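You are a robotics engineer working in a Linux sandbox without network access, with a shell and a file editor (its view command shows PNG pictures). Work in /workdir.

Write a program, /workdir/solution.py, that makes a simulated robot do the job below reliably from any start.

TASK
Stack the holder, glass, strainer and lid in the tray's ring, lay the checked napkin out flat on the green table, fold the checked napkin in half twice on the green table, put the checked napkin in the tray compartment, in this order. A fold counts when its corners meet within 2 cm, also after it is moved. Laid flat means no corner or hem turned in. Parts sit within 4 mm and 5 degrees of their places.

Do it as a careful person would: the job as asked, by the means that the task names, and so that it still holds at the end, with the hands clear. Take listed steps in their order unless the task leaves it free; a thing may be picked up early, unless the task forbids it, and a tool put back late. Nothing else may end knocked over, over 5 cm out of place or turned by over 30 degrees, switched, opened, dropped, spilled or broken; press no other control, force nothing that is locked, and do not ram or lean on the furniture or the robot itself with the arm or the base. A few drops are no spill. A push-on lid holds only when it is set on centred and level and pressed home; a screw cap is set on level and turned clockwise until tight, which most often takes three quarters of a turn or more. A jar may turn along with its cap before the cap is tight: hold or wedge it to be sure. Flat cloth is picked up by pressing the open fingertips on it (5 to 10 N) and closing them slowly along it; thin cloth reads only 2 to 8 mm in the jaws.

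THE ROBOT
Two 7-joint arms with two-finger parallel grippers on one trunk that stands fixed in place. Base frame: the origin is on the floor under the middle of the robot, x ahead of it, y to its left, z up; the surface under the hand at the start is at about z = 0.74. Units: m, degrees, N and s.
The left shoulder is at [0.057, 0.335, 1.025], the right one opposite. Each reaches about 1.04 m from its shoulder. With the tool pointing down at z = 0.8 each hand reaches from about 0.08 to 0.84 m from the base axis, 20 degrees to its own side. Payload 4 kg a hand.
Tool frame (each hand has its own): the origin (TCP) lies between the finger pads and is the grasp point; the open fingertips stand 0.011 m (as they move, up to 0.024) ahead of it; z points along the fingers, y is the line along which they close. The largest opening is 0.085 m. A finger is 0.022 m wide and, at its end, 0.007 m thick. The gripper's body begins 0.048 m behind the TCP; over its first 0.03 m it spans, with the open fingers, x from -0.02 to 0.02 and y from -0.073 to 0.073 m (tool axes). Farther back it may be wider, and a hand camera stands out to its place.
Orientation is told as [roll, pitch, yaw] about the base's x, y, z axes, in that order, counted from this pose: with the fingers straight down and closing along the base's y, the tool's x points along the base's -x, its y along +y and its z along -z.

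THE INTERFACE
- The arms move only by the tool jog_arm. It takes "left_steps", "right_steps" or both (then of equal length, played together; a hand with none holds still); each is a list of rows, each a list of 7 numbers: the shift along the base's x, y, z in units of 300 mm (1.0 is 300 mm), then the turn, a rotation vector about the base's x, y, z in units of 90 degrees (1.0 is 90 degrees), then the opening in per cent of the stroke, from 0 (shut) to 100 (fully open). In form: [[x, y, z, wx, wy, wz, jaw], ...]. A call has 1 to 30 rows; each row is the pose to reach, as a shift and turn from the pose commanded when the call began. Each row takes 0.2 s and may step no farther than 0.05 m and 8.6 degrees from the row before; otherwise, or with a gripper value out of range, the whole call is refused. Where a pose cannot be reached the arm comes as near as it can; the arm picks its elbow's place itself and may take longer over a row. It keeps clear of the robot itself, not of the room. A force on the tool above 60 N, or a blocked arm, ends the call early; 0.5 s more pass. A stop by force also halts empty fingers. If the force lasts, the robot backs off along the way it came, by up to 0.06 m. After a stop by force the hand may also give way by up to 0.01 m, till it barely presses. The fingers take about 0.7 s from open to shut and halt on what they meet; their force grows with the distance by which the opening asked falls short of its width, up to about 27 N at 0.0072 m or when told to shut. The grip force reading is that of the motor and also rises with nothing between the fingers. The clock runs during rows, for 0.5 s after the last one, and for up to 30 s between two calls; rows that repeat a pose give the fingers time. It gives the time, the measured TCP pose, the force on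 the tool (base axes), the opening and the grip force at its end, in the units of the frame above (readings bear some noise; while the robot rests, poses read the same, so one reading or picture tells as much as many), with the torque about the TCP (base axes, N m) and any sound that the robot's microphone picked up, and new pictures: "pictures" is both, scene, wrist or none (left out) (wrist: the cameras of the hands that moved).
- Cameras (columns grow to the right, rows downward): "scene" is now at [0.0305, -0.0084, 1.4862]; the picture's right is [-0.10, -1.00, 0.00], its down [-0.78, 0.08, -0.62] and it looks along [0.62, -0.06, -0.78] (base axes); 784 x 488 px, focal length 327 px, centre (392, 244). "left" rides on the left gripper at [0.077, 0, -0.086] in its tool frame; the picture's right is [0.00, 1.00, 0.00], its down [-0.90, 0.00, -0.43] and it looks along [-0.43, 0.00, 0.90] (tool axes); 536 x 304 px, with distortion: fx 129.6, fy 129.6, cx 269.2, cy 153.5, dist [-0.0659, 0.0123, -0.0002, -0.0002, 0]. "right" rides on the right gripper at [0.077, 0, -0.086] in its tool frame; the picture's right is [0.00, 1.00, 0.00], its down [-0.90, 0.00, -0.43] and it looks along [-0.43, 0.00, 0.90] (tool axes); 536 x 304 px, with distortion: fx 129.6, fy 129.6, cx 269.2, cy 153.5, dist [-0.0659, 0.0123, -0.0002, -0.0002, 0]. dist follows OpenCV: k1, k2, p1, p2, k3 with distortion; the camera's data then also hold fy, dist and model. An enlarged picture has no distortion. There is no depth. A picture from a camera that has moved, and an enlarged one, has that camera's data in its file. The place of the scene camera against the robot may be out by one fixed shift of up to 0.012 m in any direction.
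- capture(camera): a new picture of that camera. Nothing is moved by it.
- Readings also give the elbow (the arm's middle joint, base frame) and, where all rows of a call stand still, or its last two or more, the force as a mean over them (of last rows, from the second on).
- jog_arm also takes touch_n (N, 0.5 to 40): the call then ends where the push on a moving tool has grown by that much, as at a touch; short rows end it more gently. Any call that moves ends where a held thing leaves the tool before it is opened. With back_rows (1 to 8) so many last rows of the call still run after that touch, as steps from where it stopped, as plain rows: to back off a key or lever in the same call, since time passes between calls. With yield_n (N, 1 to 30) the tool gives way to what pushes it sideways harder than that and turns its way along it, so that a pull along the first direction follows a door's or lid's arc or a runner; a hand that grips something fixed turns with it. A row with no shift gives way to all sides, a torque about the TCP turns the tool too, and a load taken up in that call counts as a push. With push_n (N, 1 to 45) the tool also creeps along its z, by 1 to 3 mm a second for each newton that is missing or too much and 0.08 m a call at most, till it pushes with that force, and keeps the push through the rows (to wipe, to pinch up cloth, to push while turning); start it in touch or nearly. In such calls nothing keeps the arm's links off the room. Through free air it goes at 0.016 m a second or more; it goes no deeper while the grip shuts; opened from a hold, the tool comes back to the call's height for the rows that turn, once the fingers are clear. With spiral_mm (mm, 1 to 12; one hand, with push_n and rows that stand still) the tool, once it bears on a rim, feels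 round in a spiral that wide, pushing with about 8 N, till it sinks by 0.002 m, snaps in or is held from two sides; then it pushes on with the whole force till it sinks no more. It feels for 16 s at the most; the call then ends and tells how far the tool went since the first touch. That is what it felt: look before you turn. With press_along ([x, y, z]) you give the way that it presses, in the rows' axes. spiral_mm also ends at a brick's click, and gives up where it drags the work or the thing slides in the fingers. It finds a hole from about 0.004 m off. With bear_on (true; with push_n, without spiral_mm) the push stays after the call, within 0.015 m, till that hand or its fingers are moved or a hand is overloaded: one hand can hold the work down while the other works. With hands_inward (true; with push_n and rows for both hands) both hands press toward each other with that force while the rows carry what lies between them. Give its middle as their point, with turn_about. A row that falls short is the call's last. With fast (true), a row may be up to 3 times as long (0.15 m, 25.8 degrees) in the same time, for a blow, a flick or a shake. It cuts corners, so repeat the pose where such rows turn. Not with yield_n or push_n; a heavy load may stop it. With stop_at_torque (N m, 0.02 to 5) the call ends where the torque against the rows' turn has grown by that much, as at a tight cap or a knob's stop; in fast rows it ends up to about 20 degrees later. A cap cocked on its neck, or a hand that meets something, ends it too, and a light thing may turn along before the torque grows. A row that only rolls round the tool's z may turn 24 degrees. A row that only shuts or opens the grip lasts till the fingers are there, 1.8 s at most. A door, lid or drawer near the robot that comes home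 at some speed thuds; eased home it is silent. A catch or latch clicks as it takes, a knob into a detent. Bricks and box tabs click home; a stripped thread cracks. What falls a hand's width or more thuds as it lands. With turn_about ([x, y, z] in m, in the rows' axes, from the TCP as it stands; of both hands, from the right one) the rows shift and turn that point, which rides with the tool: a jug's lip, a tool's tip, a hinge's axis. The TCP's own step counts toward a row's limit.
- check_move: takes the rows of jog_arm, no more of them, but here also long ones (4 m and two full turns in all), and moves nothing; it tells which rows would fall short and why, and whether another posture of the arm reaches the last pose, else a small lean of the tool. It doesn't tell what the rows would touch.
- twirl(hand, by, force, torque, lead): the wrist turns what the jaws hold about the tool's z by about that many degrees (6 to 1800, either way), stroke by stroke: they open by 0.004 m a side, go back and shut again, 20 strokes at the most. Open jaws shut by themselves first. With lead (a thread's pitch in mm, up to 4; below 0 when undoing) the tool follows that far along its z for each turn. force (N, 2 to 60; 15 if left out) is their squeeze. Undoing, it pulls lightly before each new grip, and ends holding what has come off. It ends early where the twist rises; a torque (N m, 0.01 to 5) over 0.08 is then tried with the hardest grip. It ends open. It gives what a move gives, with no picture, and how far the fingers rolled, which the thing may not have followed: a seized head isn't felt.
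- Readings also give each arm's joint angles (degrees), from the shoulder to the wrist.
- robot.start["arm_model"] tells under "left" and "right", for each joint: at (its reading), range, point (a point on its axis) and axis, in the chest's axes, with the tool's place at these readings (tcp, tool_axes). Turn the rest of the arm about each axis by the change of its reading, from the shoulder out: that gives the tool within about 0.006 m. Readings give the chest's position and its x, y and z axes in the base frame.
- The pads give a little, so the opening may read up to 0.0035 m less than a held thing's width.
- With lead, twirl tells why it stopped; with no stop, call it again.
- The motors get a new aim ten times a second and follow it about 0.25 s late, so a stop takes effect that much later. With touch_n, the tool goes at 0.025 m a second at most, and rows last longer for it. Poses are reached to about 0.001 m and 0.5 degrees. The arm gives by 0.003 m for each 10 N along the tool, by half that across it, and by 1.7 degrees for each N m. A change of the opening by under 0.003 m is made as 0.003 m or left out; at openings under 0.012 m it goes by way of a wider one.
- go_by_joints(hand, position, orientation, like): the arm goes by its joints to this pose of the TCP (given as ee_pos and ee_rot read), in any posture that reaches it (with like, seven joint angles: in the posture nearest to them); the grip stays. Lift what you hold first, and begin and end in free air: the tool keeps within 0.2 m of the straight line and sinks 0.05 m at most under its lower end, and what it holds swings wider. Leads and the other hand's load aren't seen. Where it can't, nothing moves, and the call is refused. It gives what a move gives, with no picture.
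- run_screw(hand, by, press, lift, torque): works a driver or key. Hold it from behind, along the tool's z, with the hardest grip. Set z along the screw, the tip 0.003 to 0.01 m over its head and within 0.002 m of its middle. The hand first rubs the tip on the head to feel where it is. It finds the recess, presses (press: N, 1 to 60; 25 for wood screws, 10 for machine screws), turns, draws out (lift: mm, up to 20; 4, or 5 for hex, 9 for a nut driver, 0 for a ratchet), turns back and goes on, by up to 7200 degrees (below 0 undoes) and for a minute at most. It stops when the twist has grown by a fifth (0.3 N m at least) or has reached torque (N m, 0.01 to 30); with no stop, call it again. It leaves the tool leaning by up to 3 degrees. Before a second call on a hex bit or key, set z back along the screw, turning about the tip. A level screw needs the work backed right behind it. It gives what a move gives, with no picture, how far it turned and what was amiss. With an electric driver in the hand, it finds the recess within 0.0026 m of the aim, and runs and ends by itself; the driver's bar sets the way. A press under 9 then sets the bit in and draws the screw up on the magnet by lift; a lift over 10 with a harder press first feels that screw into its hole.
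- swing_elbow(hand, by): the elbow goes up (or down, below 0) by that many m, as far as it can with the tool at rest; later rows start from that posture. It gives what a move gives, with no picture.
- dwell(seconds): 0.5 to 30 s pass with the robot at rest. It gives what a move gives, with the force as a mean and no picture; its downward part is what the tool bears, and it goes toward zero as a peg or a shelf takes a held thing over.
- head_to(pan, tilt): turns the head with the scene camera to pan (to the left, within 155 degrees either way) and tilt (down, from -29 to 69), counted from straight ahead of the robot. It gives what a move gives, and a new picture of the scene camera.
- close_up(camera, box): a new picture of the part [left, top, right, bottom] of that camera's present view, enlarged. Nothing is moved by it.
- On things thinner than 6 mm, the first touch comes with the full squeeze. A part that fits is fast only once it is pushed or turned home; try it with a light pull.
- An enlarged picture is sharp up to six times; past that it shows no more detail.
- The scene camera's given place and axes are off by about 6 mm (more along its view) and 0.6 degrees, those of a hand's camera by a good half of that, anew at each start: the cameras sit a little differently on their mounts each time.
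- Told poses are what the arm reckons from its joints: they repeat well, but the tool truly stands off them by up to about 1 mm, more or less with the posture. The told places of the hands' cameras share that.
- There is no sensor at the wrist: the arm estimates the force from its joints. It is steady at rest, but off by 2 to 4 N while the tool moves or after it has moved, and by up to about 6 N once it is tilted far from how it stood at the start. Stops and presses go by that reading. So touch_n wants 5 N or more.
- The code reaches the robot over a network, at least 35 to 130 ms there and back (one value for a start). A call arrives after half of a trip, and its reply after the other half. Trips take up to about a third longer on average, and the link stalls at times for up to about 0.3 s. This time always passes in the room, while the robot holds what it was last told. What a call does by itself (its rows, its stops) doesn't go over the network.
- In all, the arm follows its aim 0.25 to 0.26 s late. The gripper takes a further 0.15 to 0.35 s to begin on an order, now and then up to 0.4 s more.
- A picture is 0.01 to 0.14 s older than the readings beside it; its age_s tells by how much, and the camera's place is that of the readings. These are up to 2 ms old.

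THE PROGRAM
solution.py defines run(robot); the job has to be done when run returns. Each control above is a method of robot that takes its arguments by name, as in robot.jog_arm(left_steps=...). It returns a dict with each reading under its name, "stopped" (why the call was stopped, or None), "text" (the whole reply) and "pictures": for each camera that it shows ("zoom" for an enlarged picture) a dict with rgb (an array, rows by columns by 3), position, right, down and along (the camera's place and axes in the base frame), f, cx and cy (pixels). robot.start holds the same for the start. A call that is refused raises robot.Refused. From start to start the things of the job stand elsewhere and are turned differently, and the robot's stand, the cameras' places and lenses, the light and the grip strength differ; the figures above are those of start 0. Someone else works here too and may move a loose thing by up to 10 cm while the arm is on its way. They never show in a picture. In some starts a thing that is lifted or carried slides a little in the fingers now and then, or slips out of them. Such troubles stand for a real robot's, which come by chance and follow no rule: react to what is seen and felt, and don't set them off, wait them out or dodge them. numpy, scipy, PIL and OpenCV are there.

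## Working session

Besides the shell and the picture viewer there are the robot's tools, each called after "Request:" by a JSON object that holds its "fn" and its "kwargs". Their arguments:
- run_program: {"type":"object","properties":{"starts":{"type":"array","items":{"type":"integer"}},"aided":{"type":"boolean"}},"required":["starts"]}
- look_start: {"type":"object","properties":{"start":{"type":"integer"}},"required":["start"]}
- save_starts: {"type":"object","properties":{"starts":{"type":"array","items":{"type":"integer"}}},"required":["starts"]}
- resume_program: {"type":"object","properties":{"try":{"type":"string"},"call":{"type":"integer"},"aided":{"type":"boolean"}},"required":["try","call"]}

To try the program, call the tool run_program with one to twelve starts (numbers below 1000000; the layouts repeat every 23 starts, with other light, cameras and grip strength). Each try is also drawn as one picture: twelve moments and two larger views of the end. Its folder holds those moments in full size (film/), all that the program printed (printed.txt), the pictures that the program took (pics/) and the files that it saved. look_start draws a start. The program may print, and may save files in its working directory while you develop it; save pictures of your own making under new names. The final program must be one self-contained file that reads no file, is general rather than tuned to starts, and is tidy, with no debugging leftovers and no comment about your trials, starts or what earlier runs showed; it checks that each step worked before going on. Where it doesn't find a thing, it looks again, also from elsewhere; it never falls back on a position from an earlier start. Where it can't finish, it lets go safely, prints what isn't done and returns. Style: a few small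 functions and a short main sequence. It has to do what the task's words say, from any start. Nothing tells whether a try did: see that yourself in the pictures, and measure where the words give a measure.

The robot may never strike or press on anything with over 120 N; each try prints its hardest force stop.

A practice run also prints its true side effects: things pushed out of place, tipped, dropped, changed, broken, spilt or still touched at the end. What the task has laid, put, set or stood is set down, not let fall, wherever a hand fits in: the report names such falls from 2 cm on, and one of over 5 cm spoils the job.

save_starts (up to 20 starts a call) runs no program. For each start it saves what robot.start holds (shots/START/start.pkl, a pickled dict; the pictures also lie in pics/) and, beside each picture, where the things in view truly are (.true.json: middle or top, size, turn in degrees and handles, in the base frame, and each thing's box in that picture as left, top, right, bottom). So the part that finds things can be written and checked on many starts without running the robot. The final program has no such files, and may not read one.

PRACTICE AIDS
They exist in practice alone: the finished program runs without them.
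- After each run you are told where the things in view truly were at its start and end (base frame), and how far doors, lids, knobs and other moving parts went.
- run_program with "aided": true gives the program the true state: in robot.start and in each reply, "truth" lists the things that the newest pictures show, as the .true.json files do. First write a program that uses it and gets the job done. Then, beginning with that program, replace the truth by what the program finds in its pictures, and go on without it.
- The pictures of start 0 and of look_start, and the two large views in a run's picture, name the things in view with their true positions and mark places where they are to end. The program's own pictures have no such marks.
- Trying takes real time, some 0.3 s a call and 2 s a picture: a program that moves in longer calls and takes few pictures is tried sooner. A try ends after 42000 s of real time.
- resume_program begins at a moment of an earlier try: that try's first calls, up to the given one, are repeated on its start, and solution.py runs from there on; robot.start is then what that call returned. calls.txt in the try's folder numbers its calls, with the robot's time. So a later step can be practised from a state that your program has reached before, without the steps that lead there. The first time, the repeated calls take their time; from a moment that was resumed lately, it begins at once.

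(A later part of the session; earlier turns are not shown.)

View /tmp/sheet0.png

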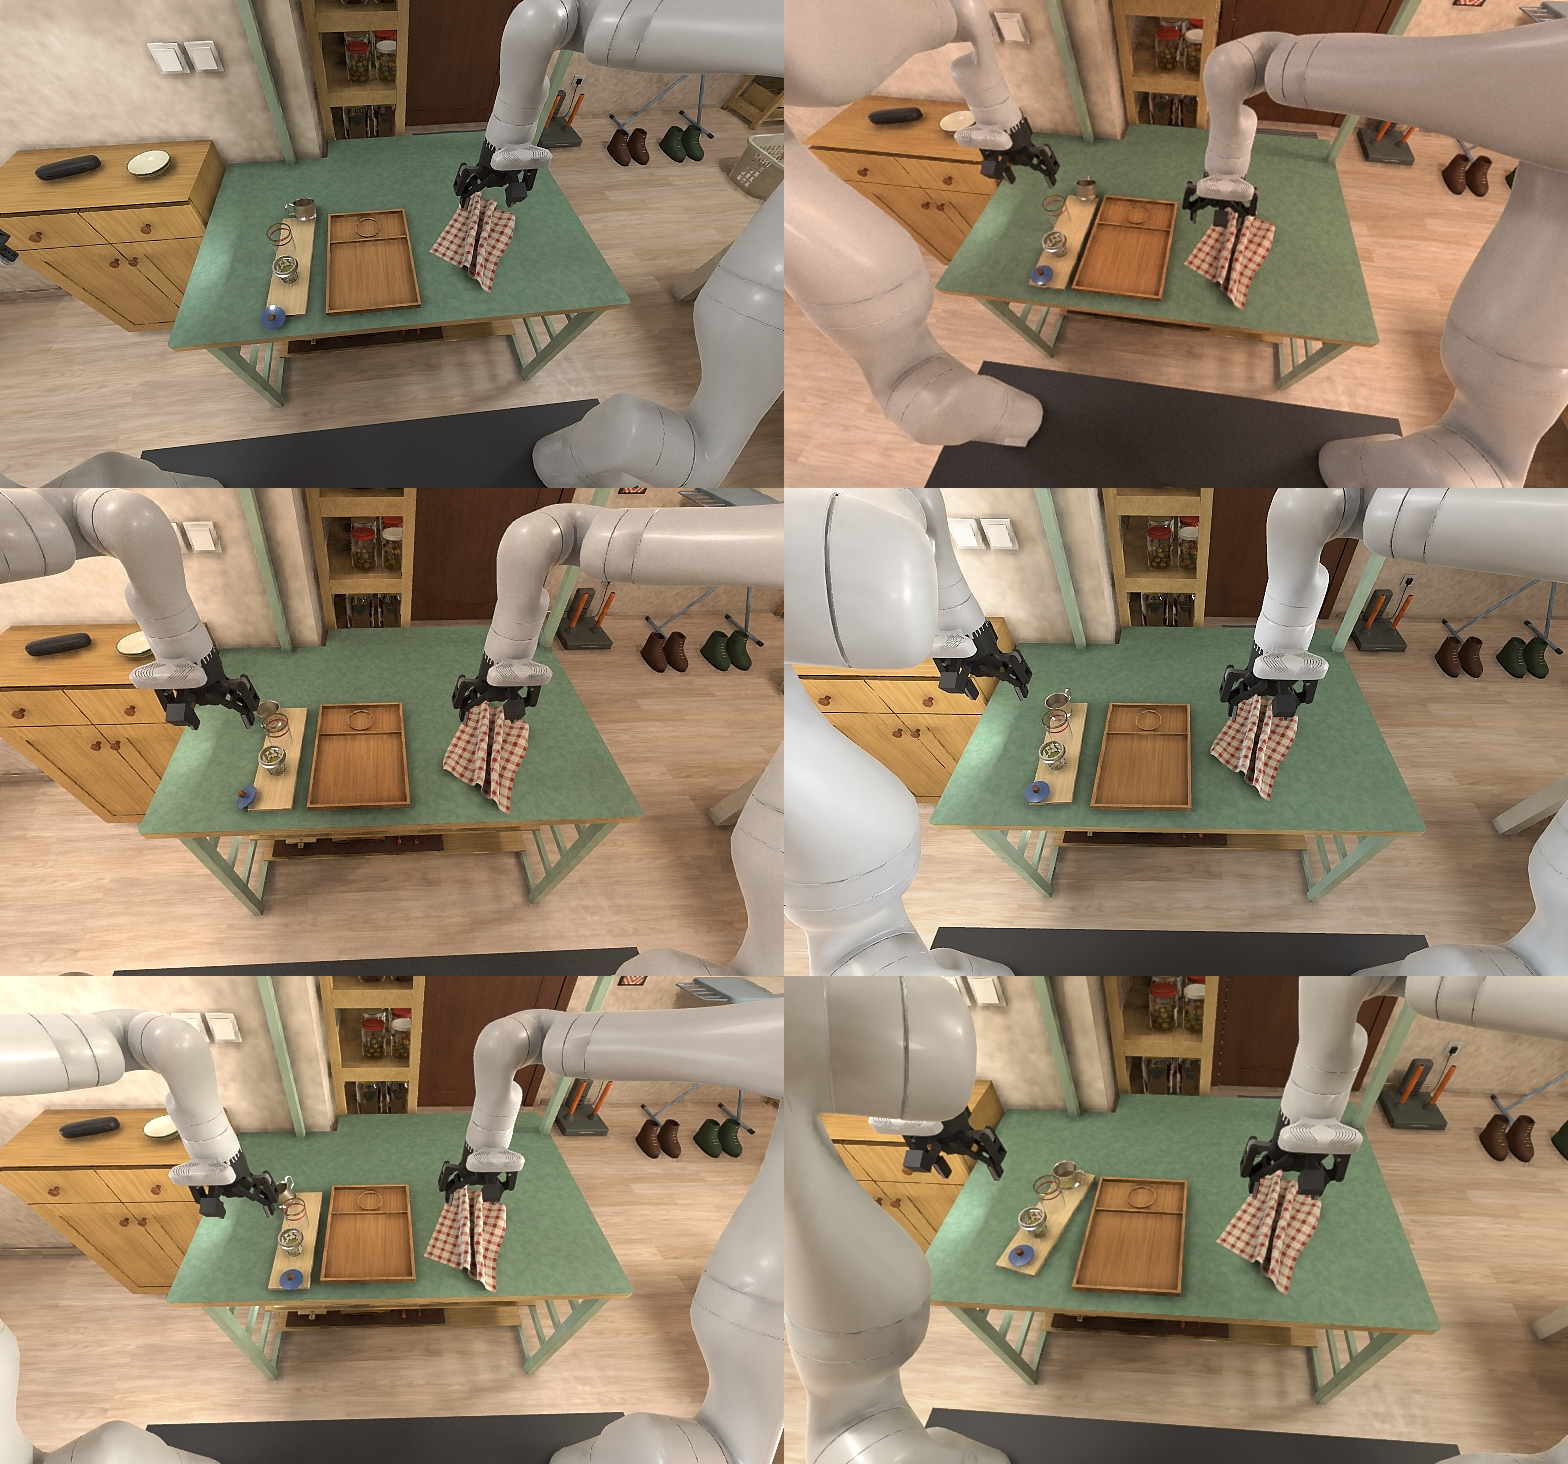

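```bash
cd /workdir; cat > /tmp/b.py <<'E'
import json,pickle,numpy as np,cv2
for s in range(23):
    T={}
    for c in ['scene','left','right']:
        for t in json.load(open(f'shots/{s}/pics/000_{c}.true.json'))['things']: T[t['name']]=t
    o=f'{s:2d} '
    for n in ['glass holder','tea glass','tea strainer','strainer lid','tea tray','narrow board']:
        if n in T:
            t=T[n]; o+=f"{n.split()[-1][:3]} {t['centre'][0]:.2f},{t['centre'][1]:.2f} y{t['yaw']:.0f} t{t['tilt']} | "
    t=T['checked napkin']; o+=f"nap {t['centre'][:2]} tab {T['green table']['top'][:2]}"
    print(o, [k for k in T if k not in ['glass holder','tea glass','tea strainer','strainer lid','tea tray','narrow board','checked napkin','green table','tray compartment']])
E
python3 /tmp/b.py
cat > solution.py <<'E'
import numpy as np, pickle
from scipy.spatial.transform import Rotation as Rot
def run(robot):
    r=robot.start
    T={t['name']:t for t in r['truth']} if isinstance(r['truth'],list) else None
    print(r['truth'])
    def mv(hand,cur,to):
        d=np.array(to)-np.array(cur); n=max(1,int(np.ceil(np.linalg.norm(d)/0.045)))
        return robot.jog_arm(**{hand+'_steps':[list(d*(i+1)/n/0.3)+[0,0,0,100] for i in range(n)]})
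    r=mv('right',r['right_ee_pos'],[0.35,-0.55,1.05])
    r=mv('left',r['left_ee_pos'],[0.35,0.6,1.05])
    p=robot.capture(camera='scene')
    s=p['pictures']['scene']
    def proj(P):
        d=np.array(P)-s['position']; return s['cx']+s['f']*d@s['right']/(d@s['along']), s['cy']+s['f']*d@s['down']/(d@s['along'])
    for n,h in [('glass holder',35),('tea glass',35),('tea strainer',35),('strainer lid',35),('tea tray',80),('checked napkin',70)]:
        u,v=proj(T[n]['centre'])
        z=robot.close_up(camera='scene',box=[int(u-h),int(v-h*.8),int(u+h),int(v+h*.8)])
        print(n,{k:(v if k!='rgb' else v.shape) for k,v in z['pictures']['zoom'].items()}, z['text'])
    for n in ['glass holder','tea glass','tea strainer','strainer lid']:
        c=T[n]['centre']
        r=mv('left',r['left_ee_pos'],[c[0]-0.02,c[1],0.90])
        robot.capture(camera='left')
        z=robot.close_up(camera='left',box=[190,70,350,230])
        print(n,{k:(v if k!='rgb' else v.shape) for k,v in z['pictures']['zoom'].items()})
    c=T['tea tray']['centre']
    r=mv('left',r['left_ee_pos'],[c[0]+0.1,c[1],0.90])
    r=mv('left',r['left_ee_pos'],[c[0]+0.1,c[1],0.84])
    robot.capture(camera='left')
    z=robot.close_up(camera='left',box=[190,70,350,230])
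    print(r['text'])
E
```

```text
 0 hol 0.76,0.19 y115 t19 | gla 0.62,0.23 y45 t0 | str 0.53,0.21 y-92 t0 | lid 0.41,0.24 y-164 t28 | tra 0.58,-0.01 y-90 t0 | nap [0.632, -0.328] tab [0.715, -0.09] []
 1 hol 0.71,0.37 y6 t23 | gla 0.58,0.41 y-13 t0 | str 0.47,0.38 y-90 t0 | lid 0.39,0.40 y74 t0 | tra 0.53,0.20 y-90 t0 | boa 0.53,0.38 y-90 t0 | nap [0.562, -0.107] tab [0.665, 0.11] []
 2 hol 0.75,0.31 y66 t0 | gla 0.66,0.25 y-90 t0 | str 0.57,0.25 y-90 t0 | lid 0.50,0.31 y-103 t29 | tra 0.63,0.04 y-90 t0 | boa 0.63,0.25 y-90 t0 | nap [0.634, -0.294] tab [0.765, -0.04] []
 3 hol 0.72,0.34 y-28 t0 | gla 0.62,0.32 y-86 t0 | str 0.53,0.32 y-86 t0 | lid 0.45,0.34 y120 t0 | tra 0.58,0.10 y-90 t0 | boa 0.59,0.32 y-86 t0 | nap [0.639, -0.208] tab [0.715, 0.01] []
 4 hol 0.76,0.30 y-31 t21 | gla 0.64,0.24 y-90 t0 | str 0.56,0.24 y-90 t0 | lid 0.47,0.23 y-126 t0 | tra 0.63,0.04 y-90 t0 | boa 0.61,0.24 y-90 t0 | nap [0.623, -0.239] tab [0.765, -0.04] []
 5 hol 0.73,0.33 y-103 t0 | gla 0.64,0.36 y-103 t0 | str 0.56,0.38 y-103 t0 | lid 0.48,0.40 y-103 t0 | tra 0.58,0.14 y-90 t0 | boa 0.61,0.37 y-103 t0 | nap [0.629, -0.196] tab [0.715, 0.06] []
 6 hol 0.78,0.37 y22 t19 | gla 0.67,0.27 y-98 t0 | str 0.59,0.30 y-90 t0 | lid 0.49,0.32 y114 t0 | nap [0.642, -0.208] tab [0.765, 0.01] []
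 7 hol 0.74,0.38 y103 t0 | gla 0.61,0.44 y26 t0 | str 0.50,0.40 y-90 t0 | lid 0.42,0.39 y75 t0 | tra 0.58,0.20 y-90 t0 | boa 0.58,0.40 y-90 t0 | nap [0.581, -0.125] tab [0.715, 0.11] []
 8 hol 0.71,0.41 y-175 t0 | gla 0.61,0.39 y-93 t0 | str 0.52,0.39 y-93 t0 | lid 0.41,0.38 y-83 t30 | tra 0.58,0.20 y-90 t0 | boa 0.58,0.39 y-93 t0 | nap [0.64, -0.091] tab [0.715, 0.11] []
 9 hol 0.71,0.29 y126 t0 | gla 0.62,0.29 y-89 t0 | str 0.51,0.34 y-1 t0 | lid 0.42,0.31 y-89 t32 | tra 0.58,0.10 y-90 t0 | boa 0.59,0.29 y-89 t0 | nap [0.666, -0.23] tab [0.715, 0.01] []
10 hol 0.79,0.28 y33 t0 | gla 0.66,0.29 y-92 t0 | str 0.58,0.29 y-92 t0 | lid 0.47,0.35 y128 t33 | tra 0.63,0.10 y-90 t0 | boa 0.63,0.29 y-92 t0 | nap [0.713, -0.197] tab [0.765, 0.01] []
11 hol 0.78,0.24 y29 t0 | gla 0.66,0.26 y-89 t0 | str 0.58,0.26 y-89 t0 | lid 0.47,0.26 y79 t0 | tra 0.63,0.04 y-90 t0 | boa 0.63,0.26 y-89 t0 | nap [0.706, -0.291] tab [0.765, -0.04] []
12 hol 0.77,0.30 y52 t0 | gla 0.67,0.28 y157 t0 | str 0.57,0.30 y-88 t0 | lid 0.48,0.36 y128 t27 | tra 0.63,0.10 y-90 t0 | boa 0.62,0.30 y-88 t0 | nap [0.677, -0.258] tab [0.765, 0.01] []
13 hol 0.77,0.46 y69 t0 | gla 0.67,0.45 y-23 t0 | str 0.56,0.42 y158 t0 | lid 0.46,0.40 y140 t0 | tra 0.63,0.20 y-90 t0 | boa 0.63,0.41 y-86 t0 | nap [0.675, -0.157] tab [0.765, 0.11] []
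14 hol 0.76,0.26 y-87 t0 | gla 0.67,0.26 y-87 t0 | str 0.59,0.26 y-87 t0 | lid 0.48,0.27 y101 t0 | tra 0.63,0.04 y-90 t0 | boa 0.64,0.26 y-87 t0 | nap [0.684, -0.291] tab [0.765, -0.04] []
15 hol 0.69,0.28 y-94 t0 | gla 0.61,0.27 y1 t0 | str 0.52,0.29 y-94 t0 | lid 0.44,0.30 y-94 t0 | tra 0.58,0.04 y-90 t0 | boa 0.57,0.29 y-94 t0 | nap [0.603, -0.328] tab [0.715, -0.04] []
16 hol 0.77,0.41 y177 t16 | gla 0.63,0.53 y-175 t87 | str 0.55,0.40 y-89 t0 | lid 0.46,0.37 y121 t0 | tra 0.58,0.20 y-90 t0 | boa 0.60,0.40 y-89 t0 | nap [0.626, -0.146] tab [0.715, 0.11] []
17 hol 0.77,0.25 y-90 t0 | gla 0.68,0.26 y-90 t0 | str 0.60,0.30 y-172 t0 | lid 0.49,0.29 y-62 t0 | tra 0.63,0.04 y-90 t0 | boa 0.65,0.26 y-90 t0 | nap [0.685, -0.264] tab [0.765, -0.04] []
18 hol 0.75,0.28 y-130 t17 | gla 0.63,0.27 y-11 t0 | str 0.52,0.26 y-95 t0 | lid 0.44,0.26 y-95 t0 | tra 0.58,0.04 y-90 t0 | boa 0.57,0.25 y-95 t0 | nap [0.634, -0.264] tab [0.715, -0.04] []
19 hol 0.66,0.34 y131 t0 | gla 0.56,0.30 y-87 t0 | str 0.46,0.33 y-157 t0 | lid 0.36,0.32 y38 t32 | tra 0.53,0.10 y-90 t0 | boa 0.54,0.29 y-87 t0 | nap [0.518, -0.161] tab [0.665, 0.01] []
20 hol 0.75,0.27 y45 t0 | gla 0.63,0.25 y74 t0 | str 0.54,0.25 y-105 t0 | lid 0.42,0.30 y179 t0 | tra 0.58,0.04 y-90 t0 | boa 0.58,0.27 y-91 t0 | nap [0.615, -0.303] tab [0.715, -0.04] []
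21 hol 0.72,0.30 y180 t0 | gla 0.61,0.33 y-17 t0 | str 0.53,0.29 y-93 t0 | lid 0.41,0.30 y80 t30 | tra 0.58,0.10 y-90 t0 | boa 0.58,0.29 y-93 t0 | nap [0.604, -0.194] tab [0.715, 0.01] []
22 hol 0.72,0.23 y-93 t0 | gla 0.63,0.24 y-93 t0 | str 0.55,0.24 y-93 t0 | lid 0.43,0.29 y61 t33 | tra 0.58,0.04 y-90 t0 | boa 0.60,0.24 y-93 t0 | nap [0.597, -0.297] tab [0.715, -0.04] []
```

Request:
{"fn": "run_program", "kwargs": {"starts": [0], "aided": true}}

```text
start 0: the program ran to its end; ended at 18 s after 25 calls; force stops 0; side effects: none; picture: runs/004_start0/film.png
truly, at the start (base frame, m): glass holder middle [0.759, 0.194, 0.779], turned 115.0 degrees; tea glass middle [0.621, 0.229, 0.795], turned 45.0 degrees; tea strainer middle [0.531, 0.211, 0.783], turned -92.0 degrees; strainer lid middle [0.412, 0.24, 0.763], turned -164.0 degrees; checked napkin middle [0.632, -0.328, 0.751], its own corners [[0.587, -0.175, 0.741], [0.435, -0.311, 0.741], [0.694, -0.449, 0.741], [0.83, -0.337, 0.741]], 57% lying open; green table top [0.715, -0.09, 0.74], turned -90.0 degrees; tray compartment top [0.528, -0.005, 0.746], turned -90.0 degrees; tea tray middle [0.58, -0.005, 0.75], turned -90.0 degrees
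truly, at the end (base frame, m): glass holder middle [0.759, 0.194, 0.779], turned 115.0 degrees; tea glass middle [0.621, 0.229, 0.795], turned 45.0 degrees; tea strainer middle [0.531, 0.211, 0.783], turned -92.0 degrees; strainer lid middle [0.412, 0.24, 0.763], turned -164.0 degrees; checked napkin middle [0.632, -0.328, 0.751], its own corners [[0.587, -0.175, 0.741], [0.435, -0.311, 0.741], [0.694, -0.449, 0.741], [0.83, -0.337, 0.741]], 57% lying open; green table top [0.715, -0.09, 0.74], turned -90.0 degrees; tray compartment top [0.528, -0.005, 0.746], turned -90.0 degrees; tea tray middle [0.58, -0.005, 0.75], turned -90.0 degrees; narrow board middle [0.586, 0.209, 0.746], turned -92.0 degrees
truly, parts that move: work kitchen light switch turns from 0 (shut) to 14 (open) degrees: 14 at the start, 14 to 14 on the way, 14 at the end
6.4, 'cx': 472.1, 'cy': 202.1, 'age_s': 0.045, 'rgb': (488, 784, 3)} 3.81 times; it has an f, cx and cy of its own
checked napkin {'position': array([ 0.0305, -0.0084,  1.4862]), 'right': array([-0.0972, -0.9953,  0.    ]), 'down': array([-0.7776,  0.076 , -0.6242]), 'along': array([ 0.6213, -0.0607, -0.7813]), 'f': 1424.4, 'cx': 12.9, 'cy': 296.3, 'age_s': 0.022, 'rgb': (488, 784, 3)} 4.36 times; it has an f, cx and cy of its own
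glass holder {'position': array([0.6616, 0.1946, 0.9858]), 'right': array([0.0011, 1.    , 0.001 ]), 'down': array([ 0.9022, -0.0015,  0.4312]), 'along': array([ 4.312e-01,  5.000e-04, -9.023e-01]), 'f': 236.3, 'cx': 266.2, 'cy': 160.0, 'age_s': 0.03, 'rgb': (306, 536, 3)}
tea glass {'position': array([0.5241, 0.2286, 0.9861]), 'right': array([8.e-04, 1.e+00, 0.e+00]), 'down': array([ 9.016e-01, -8.000e-04,  4.325e-01]), 'along': array([ 4.325e-01, -4.000e-04, -9.016e-01]), 'f': 236.3, 'cx': 266.2, 'cy': 160.0, 'age_s': 0.049, 'rgb': (306, 536, 3)}
tea strainer {'position': array([0.4344, 0.2116, 0.9848]), 'right': array([ 1.e-03,  1.e+00, -1.e-04]), 'down': array([ 9.015e-01, -8.000e-04,  4.329e-01]), 'along': array([ 4.329e-01, -5.000e-04, -9.015e-01]), 'f': 236.3, 'cx': 266.2, 'cy': 160.0, 'age_s': 0.051, 'rgb': (306, 536, 3)}
strainer lid {'position': array([0.3149, 0.24  , 0.9852]), 'right': array([0.0013, 1.    , 0.    ]), 'down': array([ 0.9011, -0.0011,  0.4336]), 'along': array([ 4.336e-01, -5.000e-04, -9.011e-01]), 'f': 236.3, 'cx': 266.2, 'cy': 160.0, 'age_s': 0.032, 'rgb': (306, 536, 3)}
time_s: 17.7
left_ee_pos: [0.6272, 0.0409, 0.8998]
left_ee_rot: [0.0, -0.1, -0.1]
left_force: [0.5, 0.4, -0.9]
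left_wrist_torque: [-0.07, 0.06, 0.05]
left_gripper_width: 0.0853
left_gripper_force: 0.1
left_joint angles: [51.2, 76.9, 103.8, 53.7, -87.3, 108.7, -175.4]
left_elbow: [0.3281, 0.0182, 1.114]
left hand out of reach, approached as far as the arm can: row 1 (row 1: joint 7 at its end (1 is at the shoulder); short by 0.03 m and 0.0 degrees)
right_ee_pos: [0.3496, -0.5503, 1.0496]
right_ee_rot: [0.0, 0.0, -0.1]
right_force: [0.3, -0.7, -1.1]
right_wrist_torque: [-0.02, 0.09, -0.09]
right_gripper_width: 0.0853
right_gripper_force: 0.0
right_joint angles: [-90.7, 43.9, -101.6, 95.4, 42.9, 94.1, 168.5]
right_elbow: [0.0429, -0.617, 1.332]
left joints allow a turn about the tool's z of: [350.0, 0.0]
chest position: [-0.0002, 0.0001, 1.0248]
chest axes: [[1.0, 0.0, 0.0], [0.0, 1.0, 0.0], [0.0, 0.0, 1.0]]
head pan, tilt: [-5.6, 51.4]
```

```bash
cd /workdir/runs/004_start0; ls . pics; cat calls.txt; head -c 1500 printed.txt; cat > /tmp/mont.py <<'E'
import sys,cv2,numpy as np
out=sys.argv[1]; cols=int(sys.argv[2]); fs=sys.argv[3:]
ims=[cv2.imread(f) for f in fs]
h=max(i.shape[0] for i in ims); w=max(i.shape[1] for i in ims)
P=[]
for f,i in zip(fs,ims):
    p=np.zeros((h,w,3),np.uint8); p[:i.shape[0],:i.shape[1]]=i
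    cv2.putText(p,f.split('/')[-1],(3,14),0,.5,(0,255,255),1); P.append(p)
while len(P)%cols: P.append(P[0]*0)
cv2.imwrite(out,np.vstack([np.hstack(P[i:i+cols]) for i in range(0,len(P),cols)]))
E
python3 /tmp/mont.py /tmp/m.png 2 $(ls pics/*zoom*.png | head -6)
```

```text
.:
calls.txt
film
film.png
pics
printed.txt
solution.py

pics:
000_left.json
000_left.png
000_right.json
000_right.png
000_scene.json
000_scene.png
003_scene.json
003_scene.png
004_zoom.json
004_zoom.png
005_zoom.json
005_zoom.png
006_zoom.json
006_zoom.png
007_zoom.json
007_zoom.png
008_zoom.json
008_zoom.png
009_zoom.json
009_zoom.png
012_left.json
012_left.png
013_zoom.json
013_zoom.png
015_left.json
015_left.png
016_zoom.json
016_zoom.png
018_left.json
018_left.png
019_zoom.json
019_zoom.png
021_left.json
021_left.png
022_zoom.json
022_zoom.png
026_left.json
026_left.png
027_zoom.json
027_zoom.png
1 2.2 s jog_arm
2 3.2 s jog_arm
3 3.3 s capture
4 3.4 s close_up
5 3.5 s close_up
6 3.6 s close_up
7 3.7 s close_up
8 3.8 s close_up
9 4.0 s close_up
10 9.3 s jog_arm
11 9.4 s capture
12 9.5 s close_up
13 11.1 s jog_arm
14 11.2 s capture
15 11.3 s close_up
16 12.5 s jog_arm
17 12.6 s capture
18 12.7 s close_up
19 13.9 s jog_arm
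20 14.0 s capture
21 14.1 s close_up
22 16.9 s jog_arm
23 17.7 s jog_arm
24 17.8 s capture
25 17.9 s close_up
[{'name': 'glass holder', 'centre': [0.759, 0.194, 0.779], 'size': [0.091, 0.065, 0.057], 'yaw': 115.0, 'tilt': 19, 'foot_top_z': [0.736, 0.823]}, {'name': 'tea glass', 'centre': [0.621, 0.229, 0.795], 'size': [0.062, 0.06, 0.085], 'yaw': 45.0, 'tilt': 0, 'foot_top_z': [0.752, 0.837]}, {'name': 'tea strainer', 'centre': [0.531, 0.211, 0.783], 'size': [0.065, 0.065, 0.062], 'yaw': -92.0, 'tilt': 0, 'foot_top_z': [0.752, 0.814]}, {'name': 'strainer lid', 'centre': [0.412, 0.24, 0.763], 'size': [0.058, 0.058, 0.029], 'yaw': -164.0, 'tilt': 28, 'foot_top_z': [0.733, 0.793]}, {'name': 'checked napkin', 'centre': [0.632, -0.328, 0.751], 'corners': [[0.587, -0.175, 0.741], [0.435, -0.311, 0.741], [0.688, -0.464, 0.741], [0.83, -0.337, 0.741]], 'top_z': 0.779, 'own_corners': [[0.587, -0.175, 0.741], [0.435, -0.311, 0.741], [0.694, -0.449, 0.741], [0.83, -0.337, 0.741]], 'lies_open': 0.57}, {'name': 'green table', 'top': [0.715, -0.09, 0.74], 'size': [1.14, 0.68], 'yaw': -90.0}, {'name': 'tray compartment', 'top': [0.528, -0.005, 0.746], 'size': [0.22, 0.216], 'yaw': -90.0}, {'name': 'tea tray', 'centre': [0.58, -0.005, 0.75], 'size': [0.236, 0.336, 0.02], 'yaw': -90.0, 'tilt': 0, 'foot_top_z': [0.74, 0.76]}]
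glass holder {'position': array([ 0.0304, -0.0084,  1.4862]), 'right': array([-0.0972, -0.9953,  0.    ]), 'down': array([-0.7775,  0.0759, -0.6242]), 'along': array([ 0.6213, -0.0607, -0.7812]), 'f': 2848.9, 'cx': 1176.3, 'cy': 566.4, 'age_s': 0.051, 'rgb': (488, 784, 3)} 8.71 t
```

View /tmp/m.png

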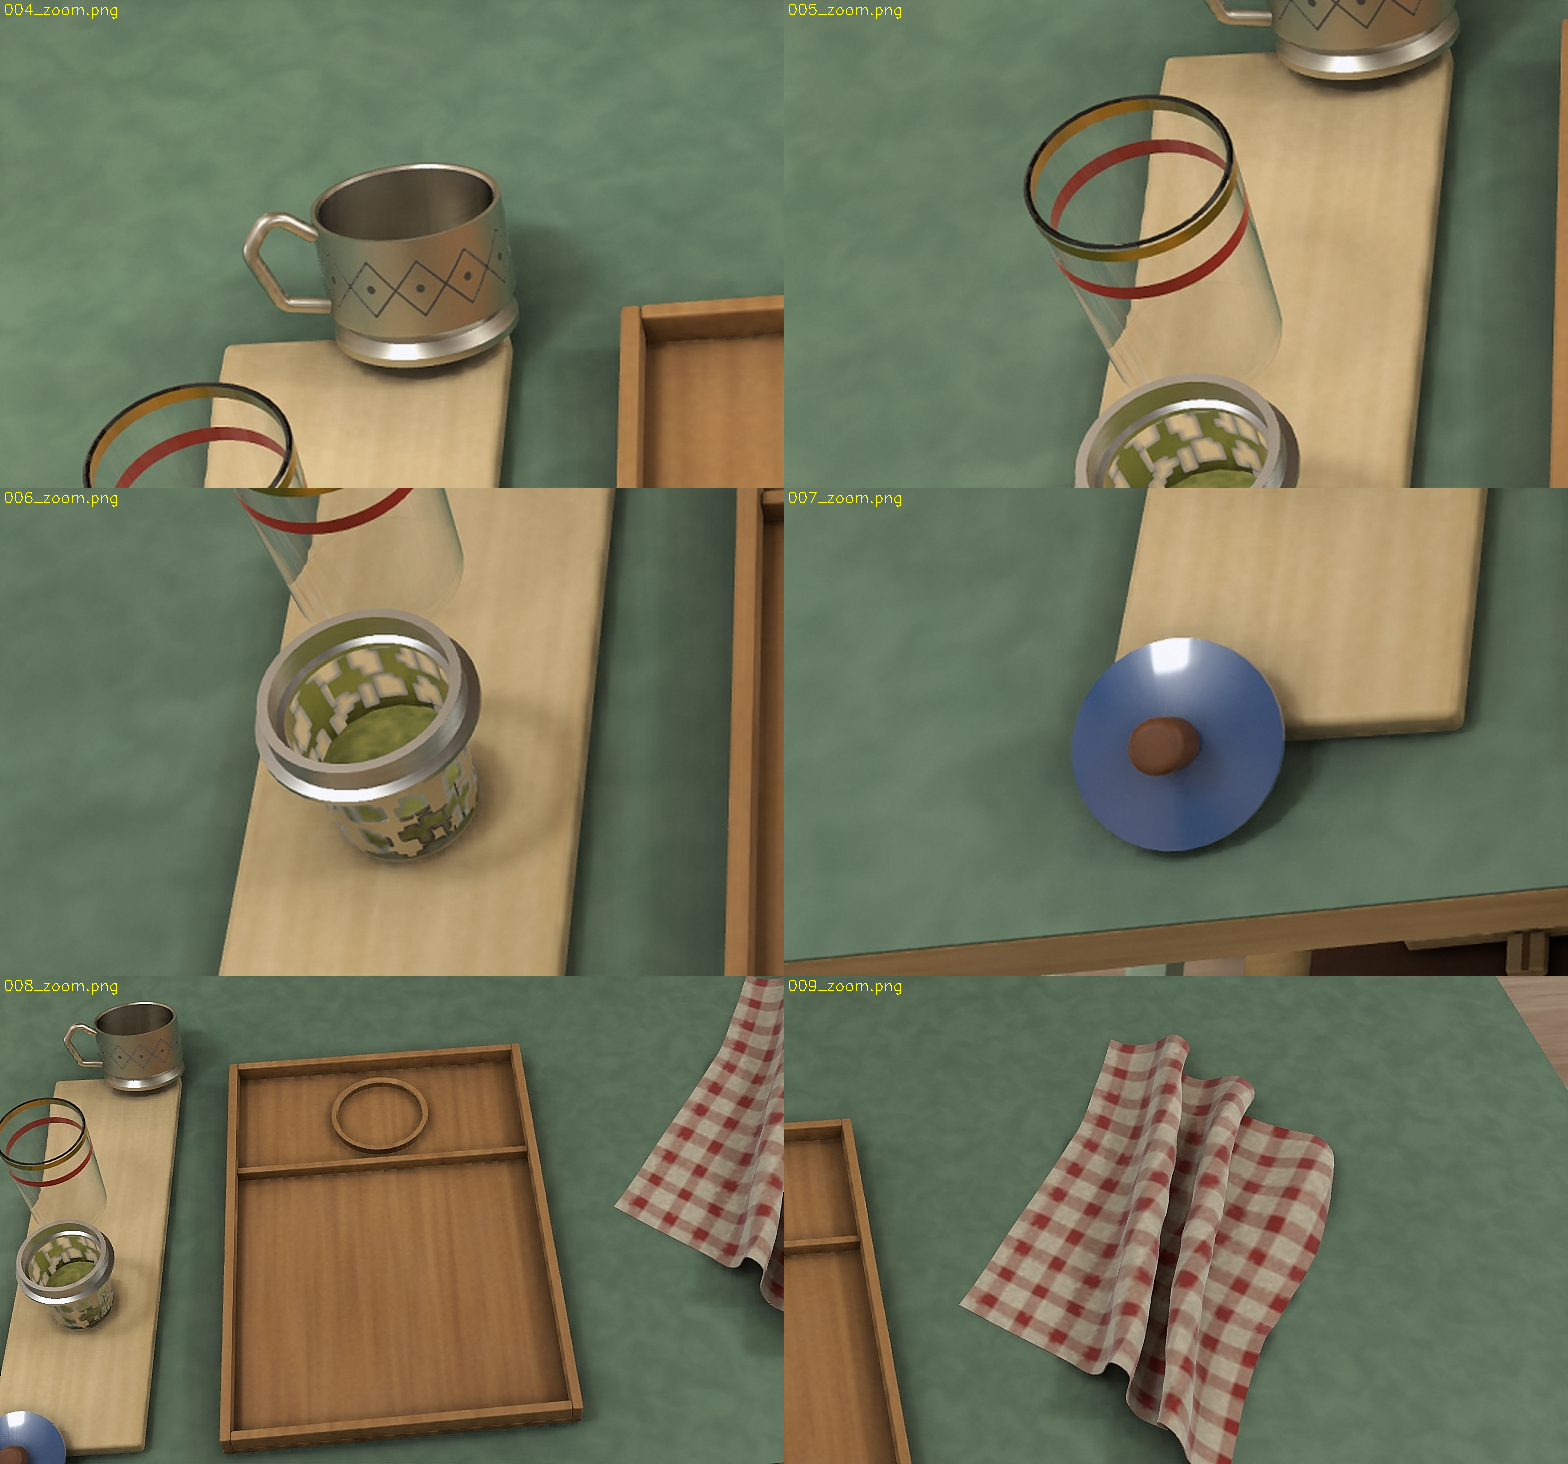

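```bash
cd /workdir/runs/004_start0/pics; python3 /tmp/mont.py /tmp/m.png 2 012_left.png 013_zoom.png 015_left.png 016_zoom.png 018_left.png 019_zoom.png 021_left.png 022_zoom.png 026_left.png 027_zoom.png
```

```text
(no output)
```

View /tmp/m.png

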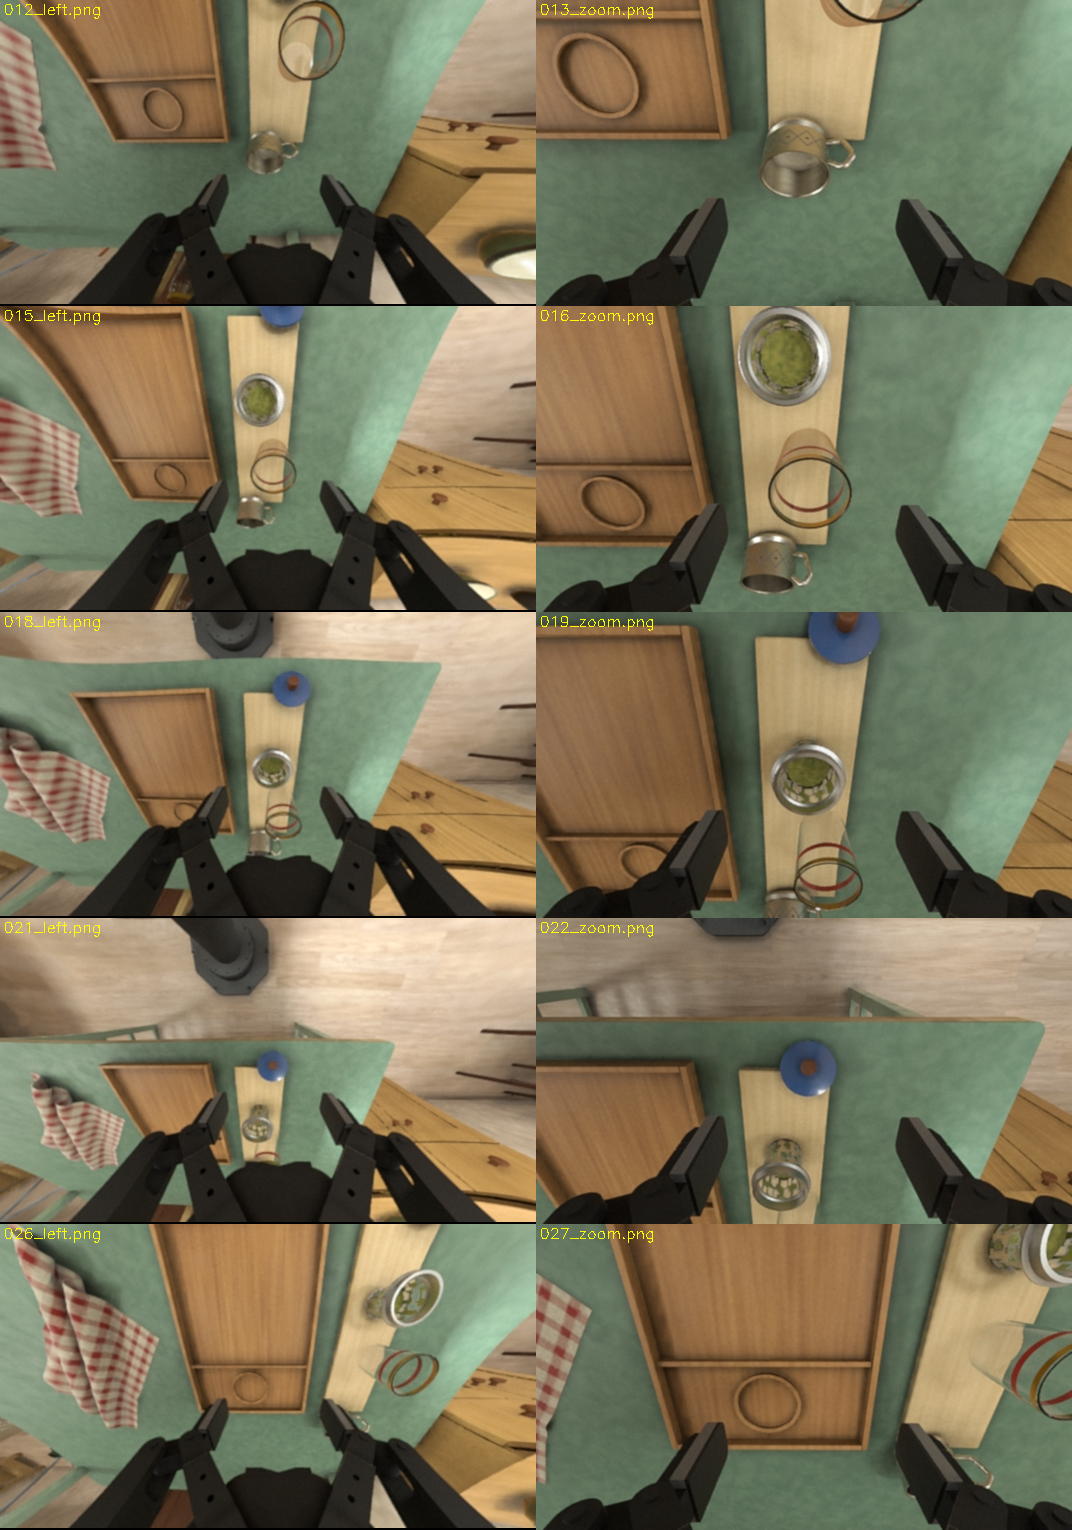

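```bash
mkdir -p /workdir/dev && cd /workdir/dev
cp /tmp/mont.py . 
cat > lib.py <<'E'
import numpy as np, cv2, time, pickle
from scipy.spatial.transform import Rotation as Rot, Slerp
DOWN=np.diag([-1.,1.,-1.])
SH={'left':np.array([0.057,0.335,1.025]),'right':np.array([0.057,-0.335,1.025])}
def unit(v):
    v=np.asarray(v,float); return v/np.linalg.norm(v)
def ori(yaw,pitch=0,roll=0):
    """pitch>0: fingers lean toward the camera side"""
    return Rot.from_euler('z',yaw,degrees=True).as_matrix()@DOWN@Rot.from_euler('YX',[pitch,roll],degrees=True).as_matrix()
class Bot:
    def __init__(s,robot):
        s.r=robot; s.last=robot.start; s.jaw={h:min(100,robot.start[h+'_gripper_width']/0.085*100) for h in SH}
    def note(s,r):
        if 'left_ee_pos' in r: s.last=r
        return r
    def pose(s,h):
        return np.array(s.last[h+'_ee_pos']), Rot.from_euler('xyz',s.last[h+'_ee_rot'],degrees=True).as_matrix()@DOWN
    def go(s,paths,step=0.045,turn=8.,**kw):
        """paths: hand -> list of (p,R,jaw) ; None keeps"""
        tr={}; cur={h:(*s.pose(h),s.jaw[h]) for h in paths}
        for h in paths: tr[h]=[]
        for k in range(len(next(iter(paths.values())))):
            nx={}
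            for h in paths:
                w=list(paths[h][k])+[None]*3
                nx[h]=tuple(cur[h][i] if w[i] is None else (np.array(w[i],float) if i<2 else w[i]) for i in range(3))
            n=max(max(np.linalg.norm(nx[h][0]-cur[h][0])/step,np.degrees(Rot.from_matrix(nx[h][1]@cur[h][1].T).magnitude())/turn) for h in paths)
            n=max(1,int(np.ceil(n-1e-6)))
            for h in paths:
                rv=Rot.from_matrix(nx[h][1]@cur[h][1].T).as_rotvec()
                for i in range(1,n+1):
                    t=i/n
                    tr[h].append((cur[h][0]+t*(nx[h][0]-cur[h][0]),Rot.from_rotvec(rv*t).as_matrix()@cur[h][1],cur[h][2]+t*(nx[h][2]-cur[h][2])))
            cur=nx
        N=len(next(iter(tr.values()))); i=0
        while i<N:
            base={h:s.pose(h) for h in tr}
            j=i
            while j<min(N,i+30) and all(Rot.from_matrix(tr[h][j][1]@base[h][1].T).magnitude()<3.0 for h in tr): j+=1
            a={h+'_steps':[[*map(float,(p-base[h][0])/0.3),*map(float,Rot.from_matrix(R@base[h][1].T).as_rotvec()/(np.pi/2)),float(np.clip(g,0,100))] for p,R,g in tr[h][i:j]] for h in tr}
            r=s.note(s.r.jog_arm(**a,**kw))
            for h in tr: s.jaw[h]=tr[h][j-1][2]
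            for l in r['text'].split('\n'):
                if 'reach' in l or 'sound' in l or 'stop' in l: print('   !',l[:200])
            i=j
            if r['stopped']: print('   stopped:',r['stopped']); break
        return r
    def mv(s,h,p=None,R=None,jaw=None,**kw): return s.go({h:[(p,R,jaw)]},**kw)
    def show(s,h,tag=''):
        l=s.last; print(f"{tag} t={l['time_s']} {h} p={l[h+'_ee_pos']} r={l[h+'_ee_rot']} F={l[h+'_force']} w={l[h+'_gripper_width']} g={l[h+'_gripper_force']} q={l[h+'_joint angles']}")
    def zoom(s,P,half=0.25,name=None):
        c=s.r.start['pictures'].get('scene') if not hasattr(s,'cam') else s.cam
        if c is None: c=s.cam=s.r.capture(camera='scene')['pictures']['scene']
        d=np.array(P)-c['position']; z=d@c['along']; u=c['cx']+c['f']*d@c['right']/z; v=c['cy']+c['f']*d@c['down']/z; h=half*c['f']/z
        r=s.r.close_up(camera='scene',box=[int(max(0,u-h*1.3)),int(max(0,v-h*.81)),int(min(784,u+h*1.3)),int(min(488,v+h*.81))])
        if name: cv2.imwrite(name+'.png',r['pictures']['zoom']['rgb'][:,:,::-1])
        return r
def truth(r): return {t['name']:t for t in r.get('truth',[])}
def nap(b,P,name=None,half=0.25):
    r=b.zoom(P,half,name); t=truth(r).get('checked napkin')
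    if t is None: print(name,'no napkin'); return None
    c=np.array(t['own_corners'])
    print(name,'corners',c.tolist(),'sides',np.round(np.linalg.norm(c-np.roll(c,-1,0),axis=1),3).tolist(),{k:v for k,v in t.items() if k not in('name','corners','own_corners','box')})
    return c
E
cat > mk.sh <<'E'
#!/bin/sh
cd /workdir/dev; cat lib.py "$@" > ../solution.py
E
chmod +x mk.sh
cat > e1.py <<'E'
def run(robot):
    b=Bot(robot); t0=time.time()
    T=truth(robot.start); c=np.array(T['checked napkin']['own_corners']); C=c.mean(0)
    # look at gripper + test pinch at the outer edge middle
    e=(c[1]+c[2])/2; o=(c[0]+c[3])/2
    d=unit((e-o)*[1,1,0])   # pull direction
    yaw=np.degrees(np.arctan2(d[1],d[0]))-90  # closing along d
    while yaw>-90: yaw-=180
    while yaw<-270: yaw+=180
    print('yaw',yaw)
    p=e-d*0.03
    b.go({'right':[([p[0],p[1],0.9],ori(yaw/2),100),([p[0],p[1],0.80],ori(yaw),50)]}); b.show('right')
    r=b.mv('right',[p[0],p[1],0.74],touch_n=6); b.show('right','touch'); print(r['text'])
    nap(b,p,'a',0.1)
    r=b.go({'right':[(None,None,j) for j in np.linspace(50,0,10)]+[(None,None,0)]*3},push_n=7); b.show('right','pinch'); print(r['text'])
    nap(b,p,'b',0.1)
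    robot.close_up(camera='right',box=[190,120,350,240])
    q,_=b.pose('right')
    b.mv('right',q+[0,0,0.02],step=0.01); b.show('right','lift')
    nap(b,C,'c')
    b.mv('right',q+[0,0,0.01]+d*0.16,step=0.02); b.show('right','drag')
    nap(b,C+d*.08,'d')
    b.mv('right',jaw=40); q,_=b.pose('right'); b.mv('right',q+[0,0,0.1]); b.mv('right',[0.35,-0.55,1.0])
    nap(b,C+d*.08,'e')
    print('real',time.time()-t0)
E
./mk.sh e1.py
```

```text
(no output)
```

Request:
{"fn": "run_program", "kwargs": {"starts": [3], "aided": true}}

```text
start 3: the program ran to its end; ended at 23 s after 15 calls; force stops 0; side effects: none; picture: runs/005_start3/film.png
truly, at the start (base frame, m): glass holder middle [0.725, 0.345, 0.781], turned -28.0 degrees; tea glass middle [0.616, 0.324, 0.795], turned -86.0 degrees; tea strainer middle [0.533, 0.319, 0.783], turned -86.0 degrees; strainer lid middle [0.447, 0.345, 0.766], turned 120.0 degrees; checked napkin middle [0.639, -0.208, 0.752], its own corners [[0.576, -0.089, 0.74], [0.441, -0.213, 0.741], [0.714, -0.323, 0.741], [0.837, -0.195, 0.741]], 56% lying open; green table top [0.715, 0.01, 0.74], turned -90.0 degrees; tray compartment top [0.528, 0.095, 0.746], turned -90.0 degrees; narrow board middle [0.588, 0.322, 0.746], turned -86.0 degrees; tea tray middle [0.58, 0.095, 0.75], turned -90.0 degrees
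truly, at the end (base frame, m): glass holder middle [0.725, 0.345, 0.781], turned -28.0 degrees; tea glass middle [0.616, 0.324, 0.795], turned -86.0 degrees; tea strainer middle [0.533, 0.319, 0.783], turned -86.0 degrees; strainer lid middle [0.447, 0.345, 0.766], turned 120.0 degrees; checked napkin middle [0.558, -0.275, 0.744], its own corners [[0.565, -0.076, 0.741], [0.347, -0.293, 0.737], [0.622, -0.38, 0.741], [0.767, -0.297, 0.741]], 78% lying open; green table top [0.715, 0.01, 0.74], turned -90.0 degrees; tray compartment top [0.528, 0.095, 0.746], turned -90.0 degrees; narrow board middle [0.588, 0.322, 0.746], turned -86.0 degrees; tea tray middle [0.58, 0.095, 0.75], turned -90.0 degrees
 much as was asked; the commanded pose now lies on the row's line, as far along as the tool got
a corners [[0.576, -0.089, 0.74], [0.451, -0.193, 0.741], [0.714, -0.323, 0.741], [0.836, -0.195, 0.741]] sides [0.163, 0.293, 0.177, 0.281] {'centre': [0.64, -0.207, 0.75], 'top_z': 0.777, 'lies_open': 0.55}
pinch t=14.5 right p=[0.6018, -0.2464, 0.7694] r=[-0.2, 0.4, 134.7] F=[1.0, -0.7, 6.4] w=0.0016 g=43.6 q=[19.3, 50.4, 18.6, 85.0, -19.3, 47.4, -39.3]
time_s: 14.5
left_ee_pos: [0.4959, 0.3477, 1.0392]
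left_ee_rot: [0.0, 0.0, 0.0]
left_force: [0.4, -0.4, 0.1]
left_mean force: [0.38, -0.44, 0.08]
left_wrist_torque: [0.06, 0.04, 0.04]
left_gripper_width: 0.0852
left_gripper_force: 0.1
left_joint angles: [39.9, 27.2, 66.0, 87.3, -24.9, 81.7, -152.7]
left_elbow: [0.2171, 0.2101, 1.3971]
right_ee_pos: [0.6018, -0.2464, 0.7694]
right_ee_rot: [-0.2, 0.4, 134.7]
right_force: [1.0, -0.7, 6.4]
right_mean force: [-0.07, 0.11, 7.81]
right_wrist_torque: [0.21, -0.02, 0.04]
right_gripper_width: 0.0016
right_gripper_force: 43.6
right_joint angles: [19.3, 50.4, 18.6, 85.0, -19.3, 47.4, -39.3]
right_elbow: [0.369, -0.2279, 1.2919]
right joints allow a turn about the tool's z of: [160.0, -270.0]
chest position: [-0.0002, 0.0002, 1.025]
chest axes: [[1.0, 0.0, 0.0001], [0.0, 1.0, -0.0001], [-0.0001, 0.0001, 1.0]]
head pan, tilt: [0.9, 50.8]
b corners [[0.576, -0.089, 0.74], [0.455, -0.208, 0.741], [0.71, -0.325, 0.741], [0.836, -0.196, 0.741]] sides [0.17, 0.281, 0.18, 0.281] {'centre': [0.637, -0.211, 0.749], 'top_z': 0.776, 'lies_open': 0.56}
lift t=15.6 right p=[0.5992, -0.2473, 0.7841] r=[0.2, 0.1, 134.7] F=[0.1, 0.1, -2.4] w=0.0016 g=43.8 q=[19.6, 49.0, 19.1, 84.7, -18.6, 49.6, -39.8]
c corners [[0.576, -0.089, 0.74], [0.455, -0.207, 0.741], [0.708, -0.326, 0.741], [0.836, -0.196, 0.741]] sides [0.169, 0.28, 0.182, 0.281] {'centre': [0.637, -0.211, 0.75], 'top_z': 0.78, 'lies_open': 0.55}
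drag t=17.8 right p=[0.4866, -0.3574, 0.7788] r=[0.2, 0.1, 134.7] F=[-1.9, 0.7, -4.1] w=0.0016 g=43.9 q=[7.6, 38.9, 16.5, 110.1, -18.4, 33.6, -24.5]
d corners [[0.565, -0.076, 0.741], [0.348, -0.294, 0.737], [0.622, -0.38, 0.741], [0.767, -0.297, 0.741]] sides [0.308, 0.287, 0.167, 0.299] {'centre': [0.558, -0.275, 0.745], 'top_z': 0.769, 'lies_open': 0.78}
e corners [[0.565, -0.076, 0.741], [0.347, -0.293, 0.737], [0.622, -0.38, 0.741], [0.767, -0.297, 0.741]] sides [0.308, 0.288, 0.167, 0.299] {'centre': [0.558, -0.275, 0.744], 'top_z': 0.769, 'lies_open': 0.78}
real 244.1807918548584
```

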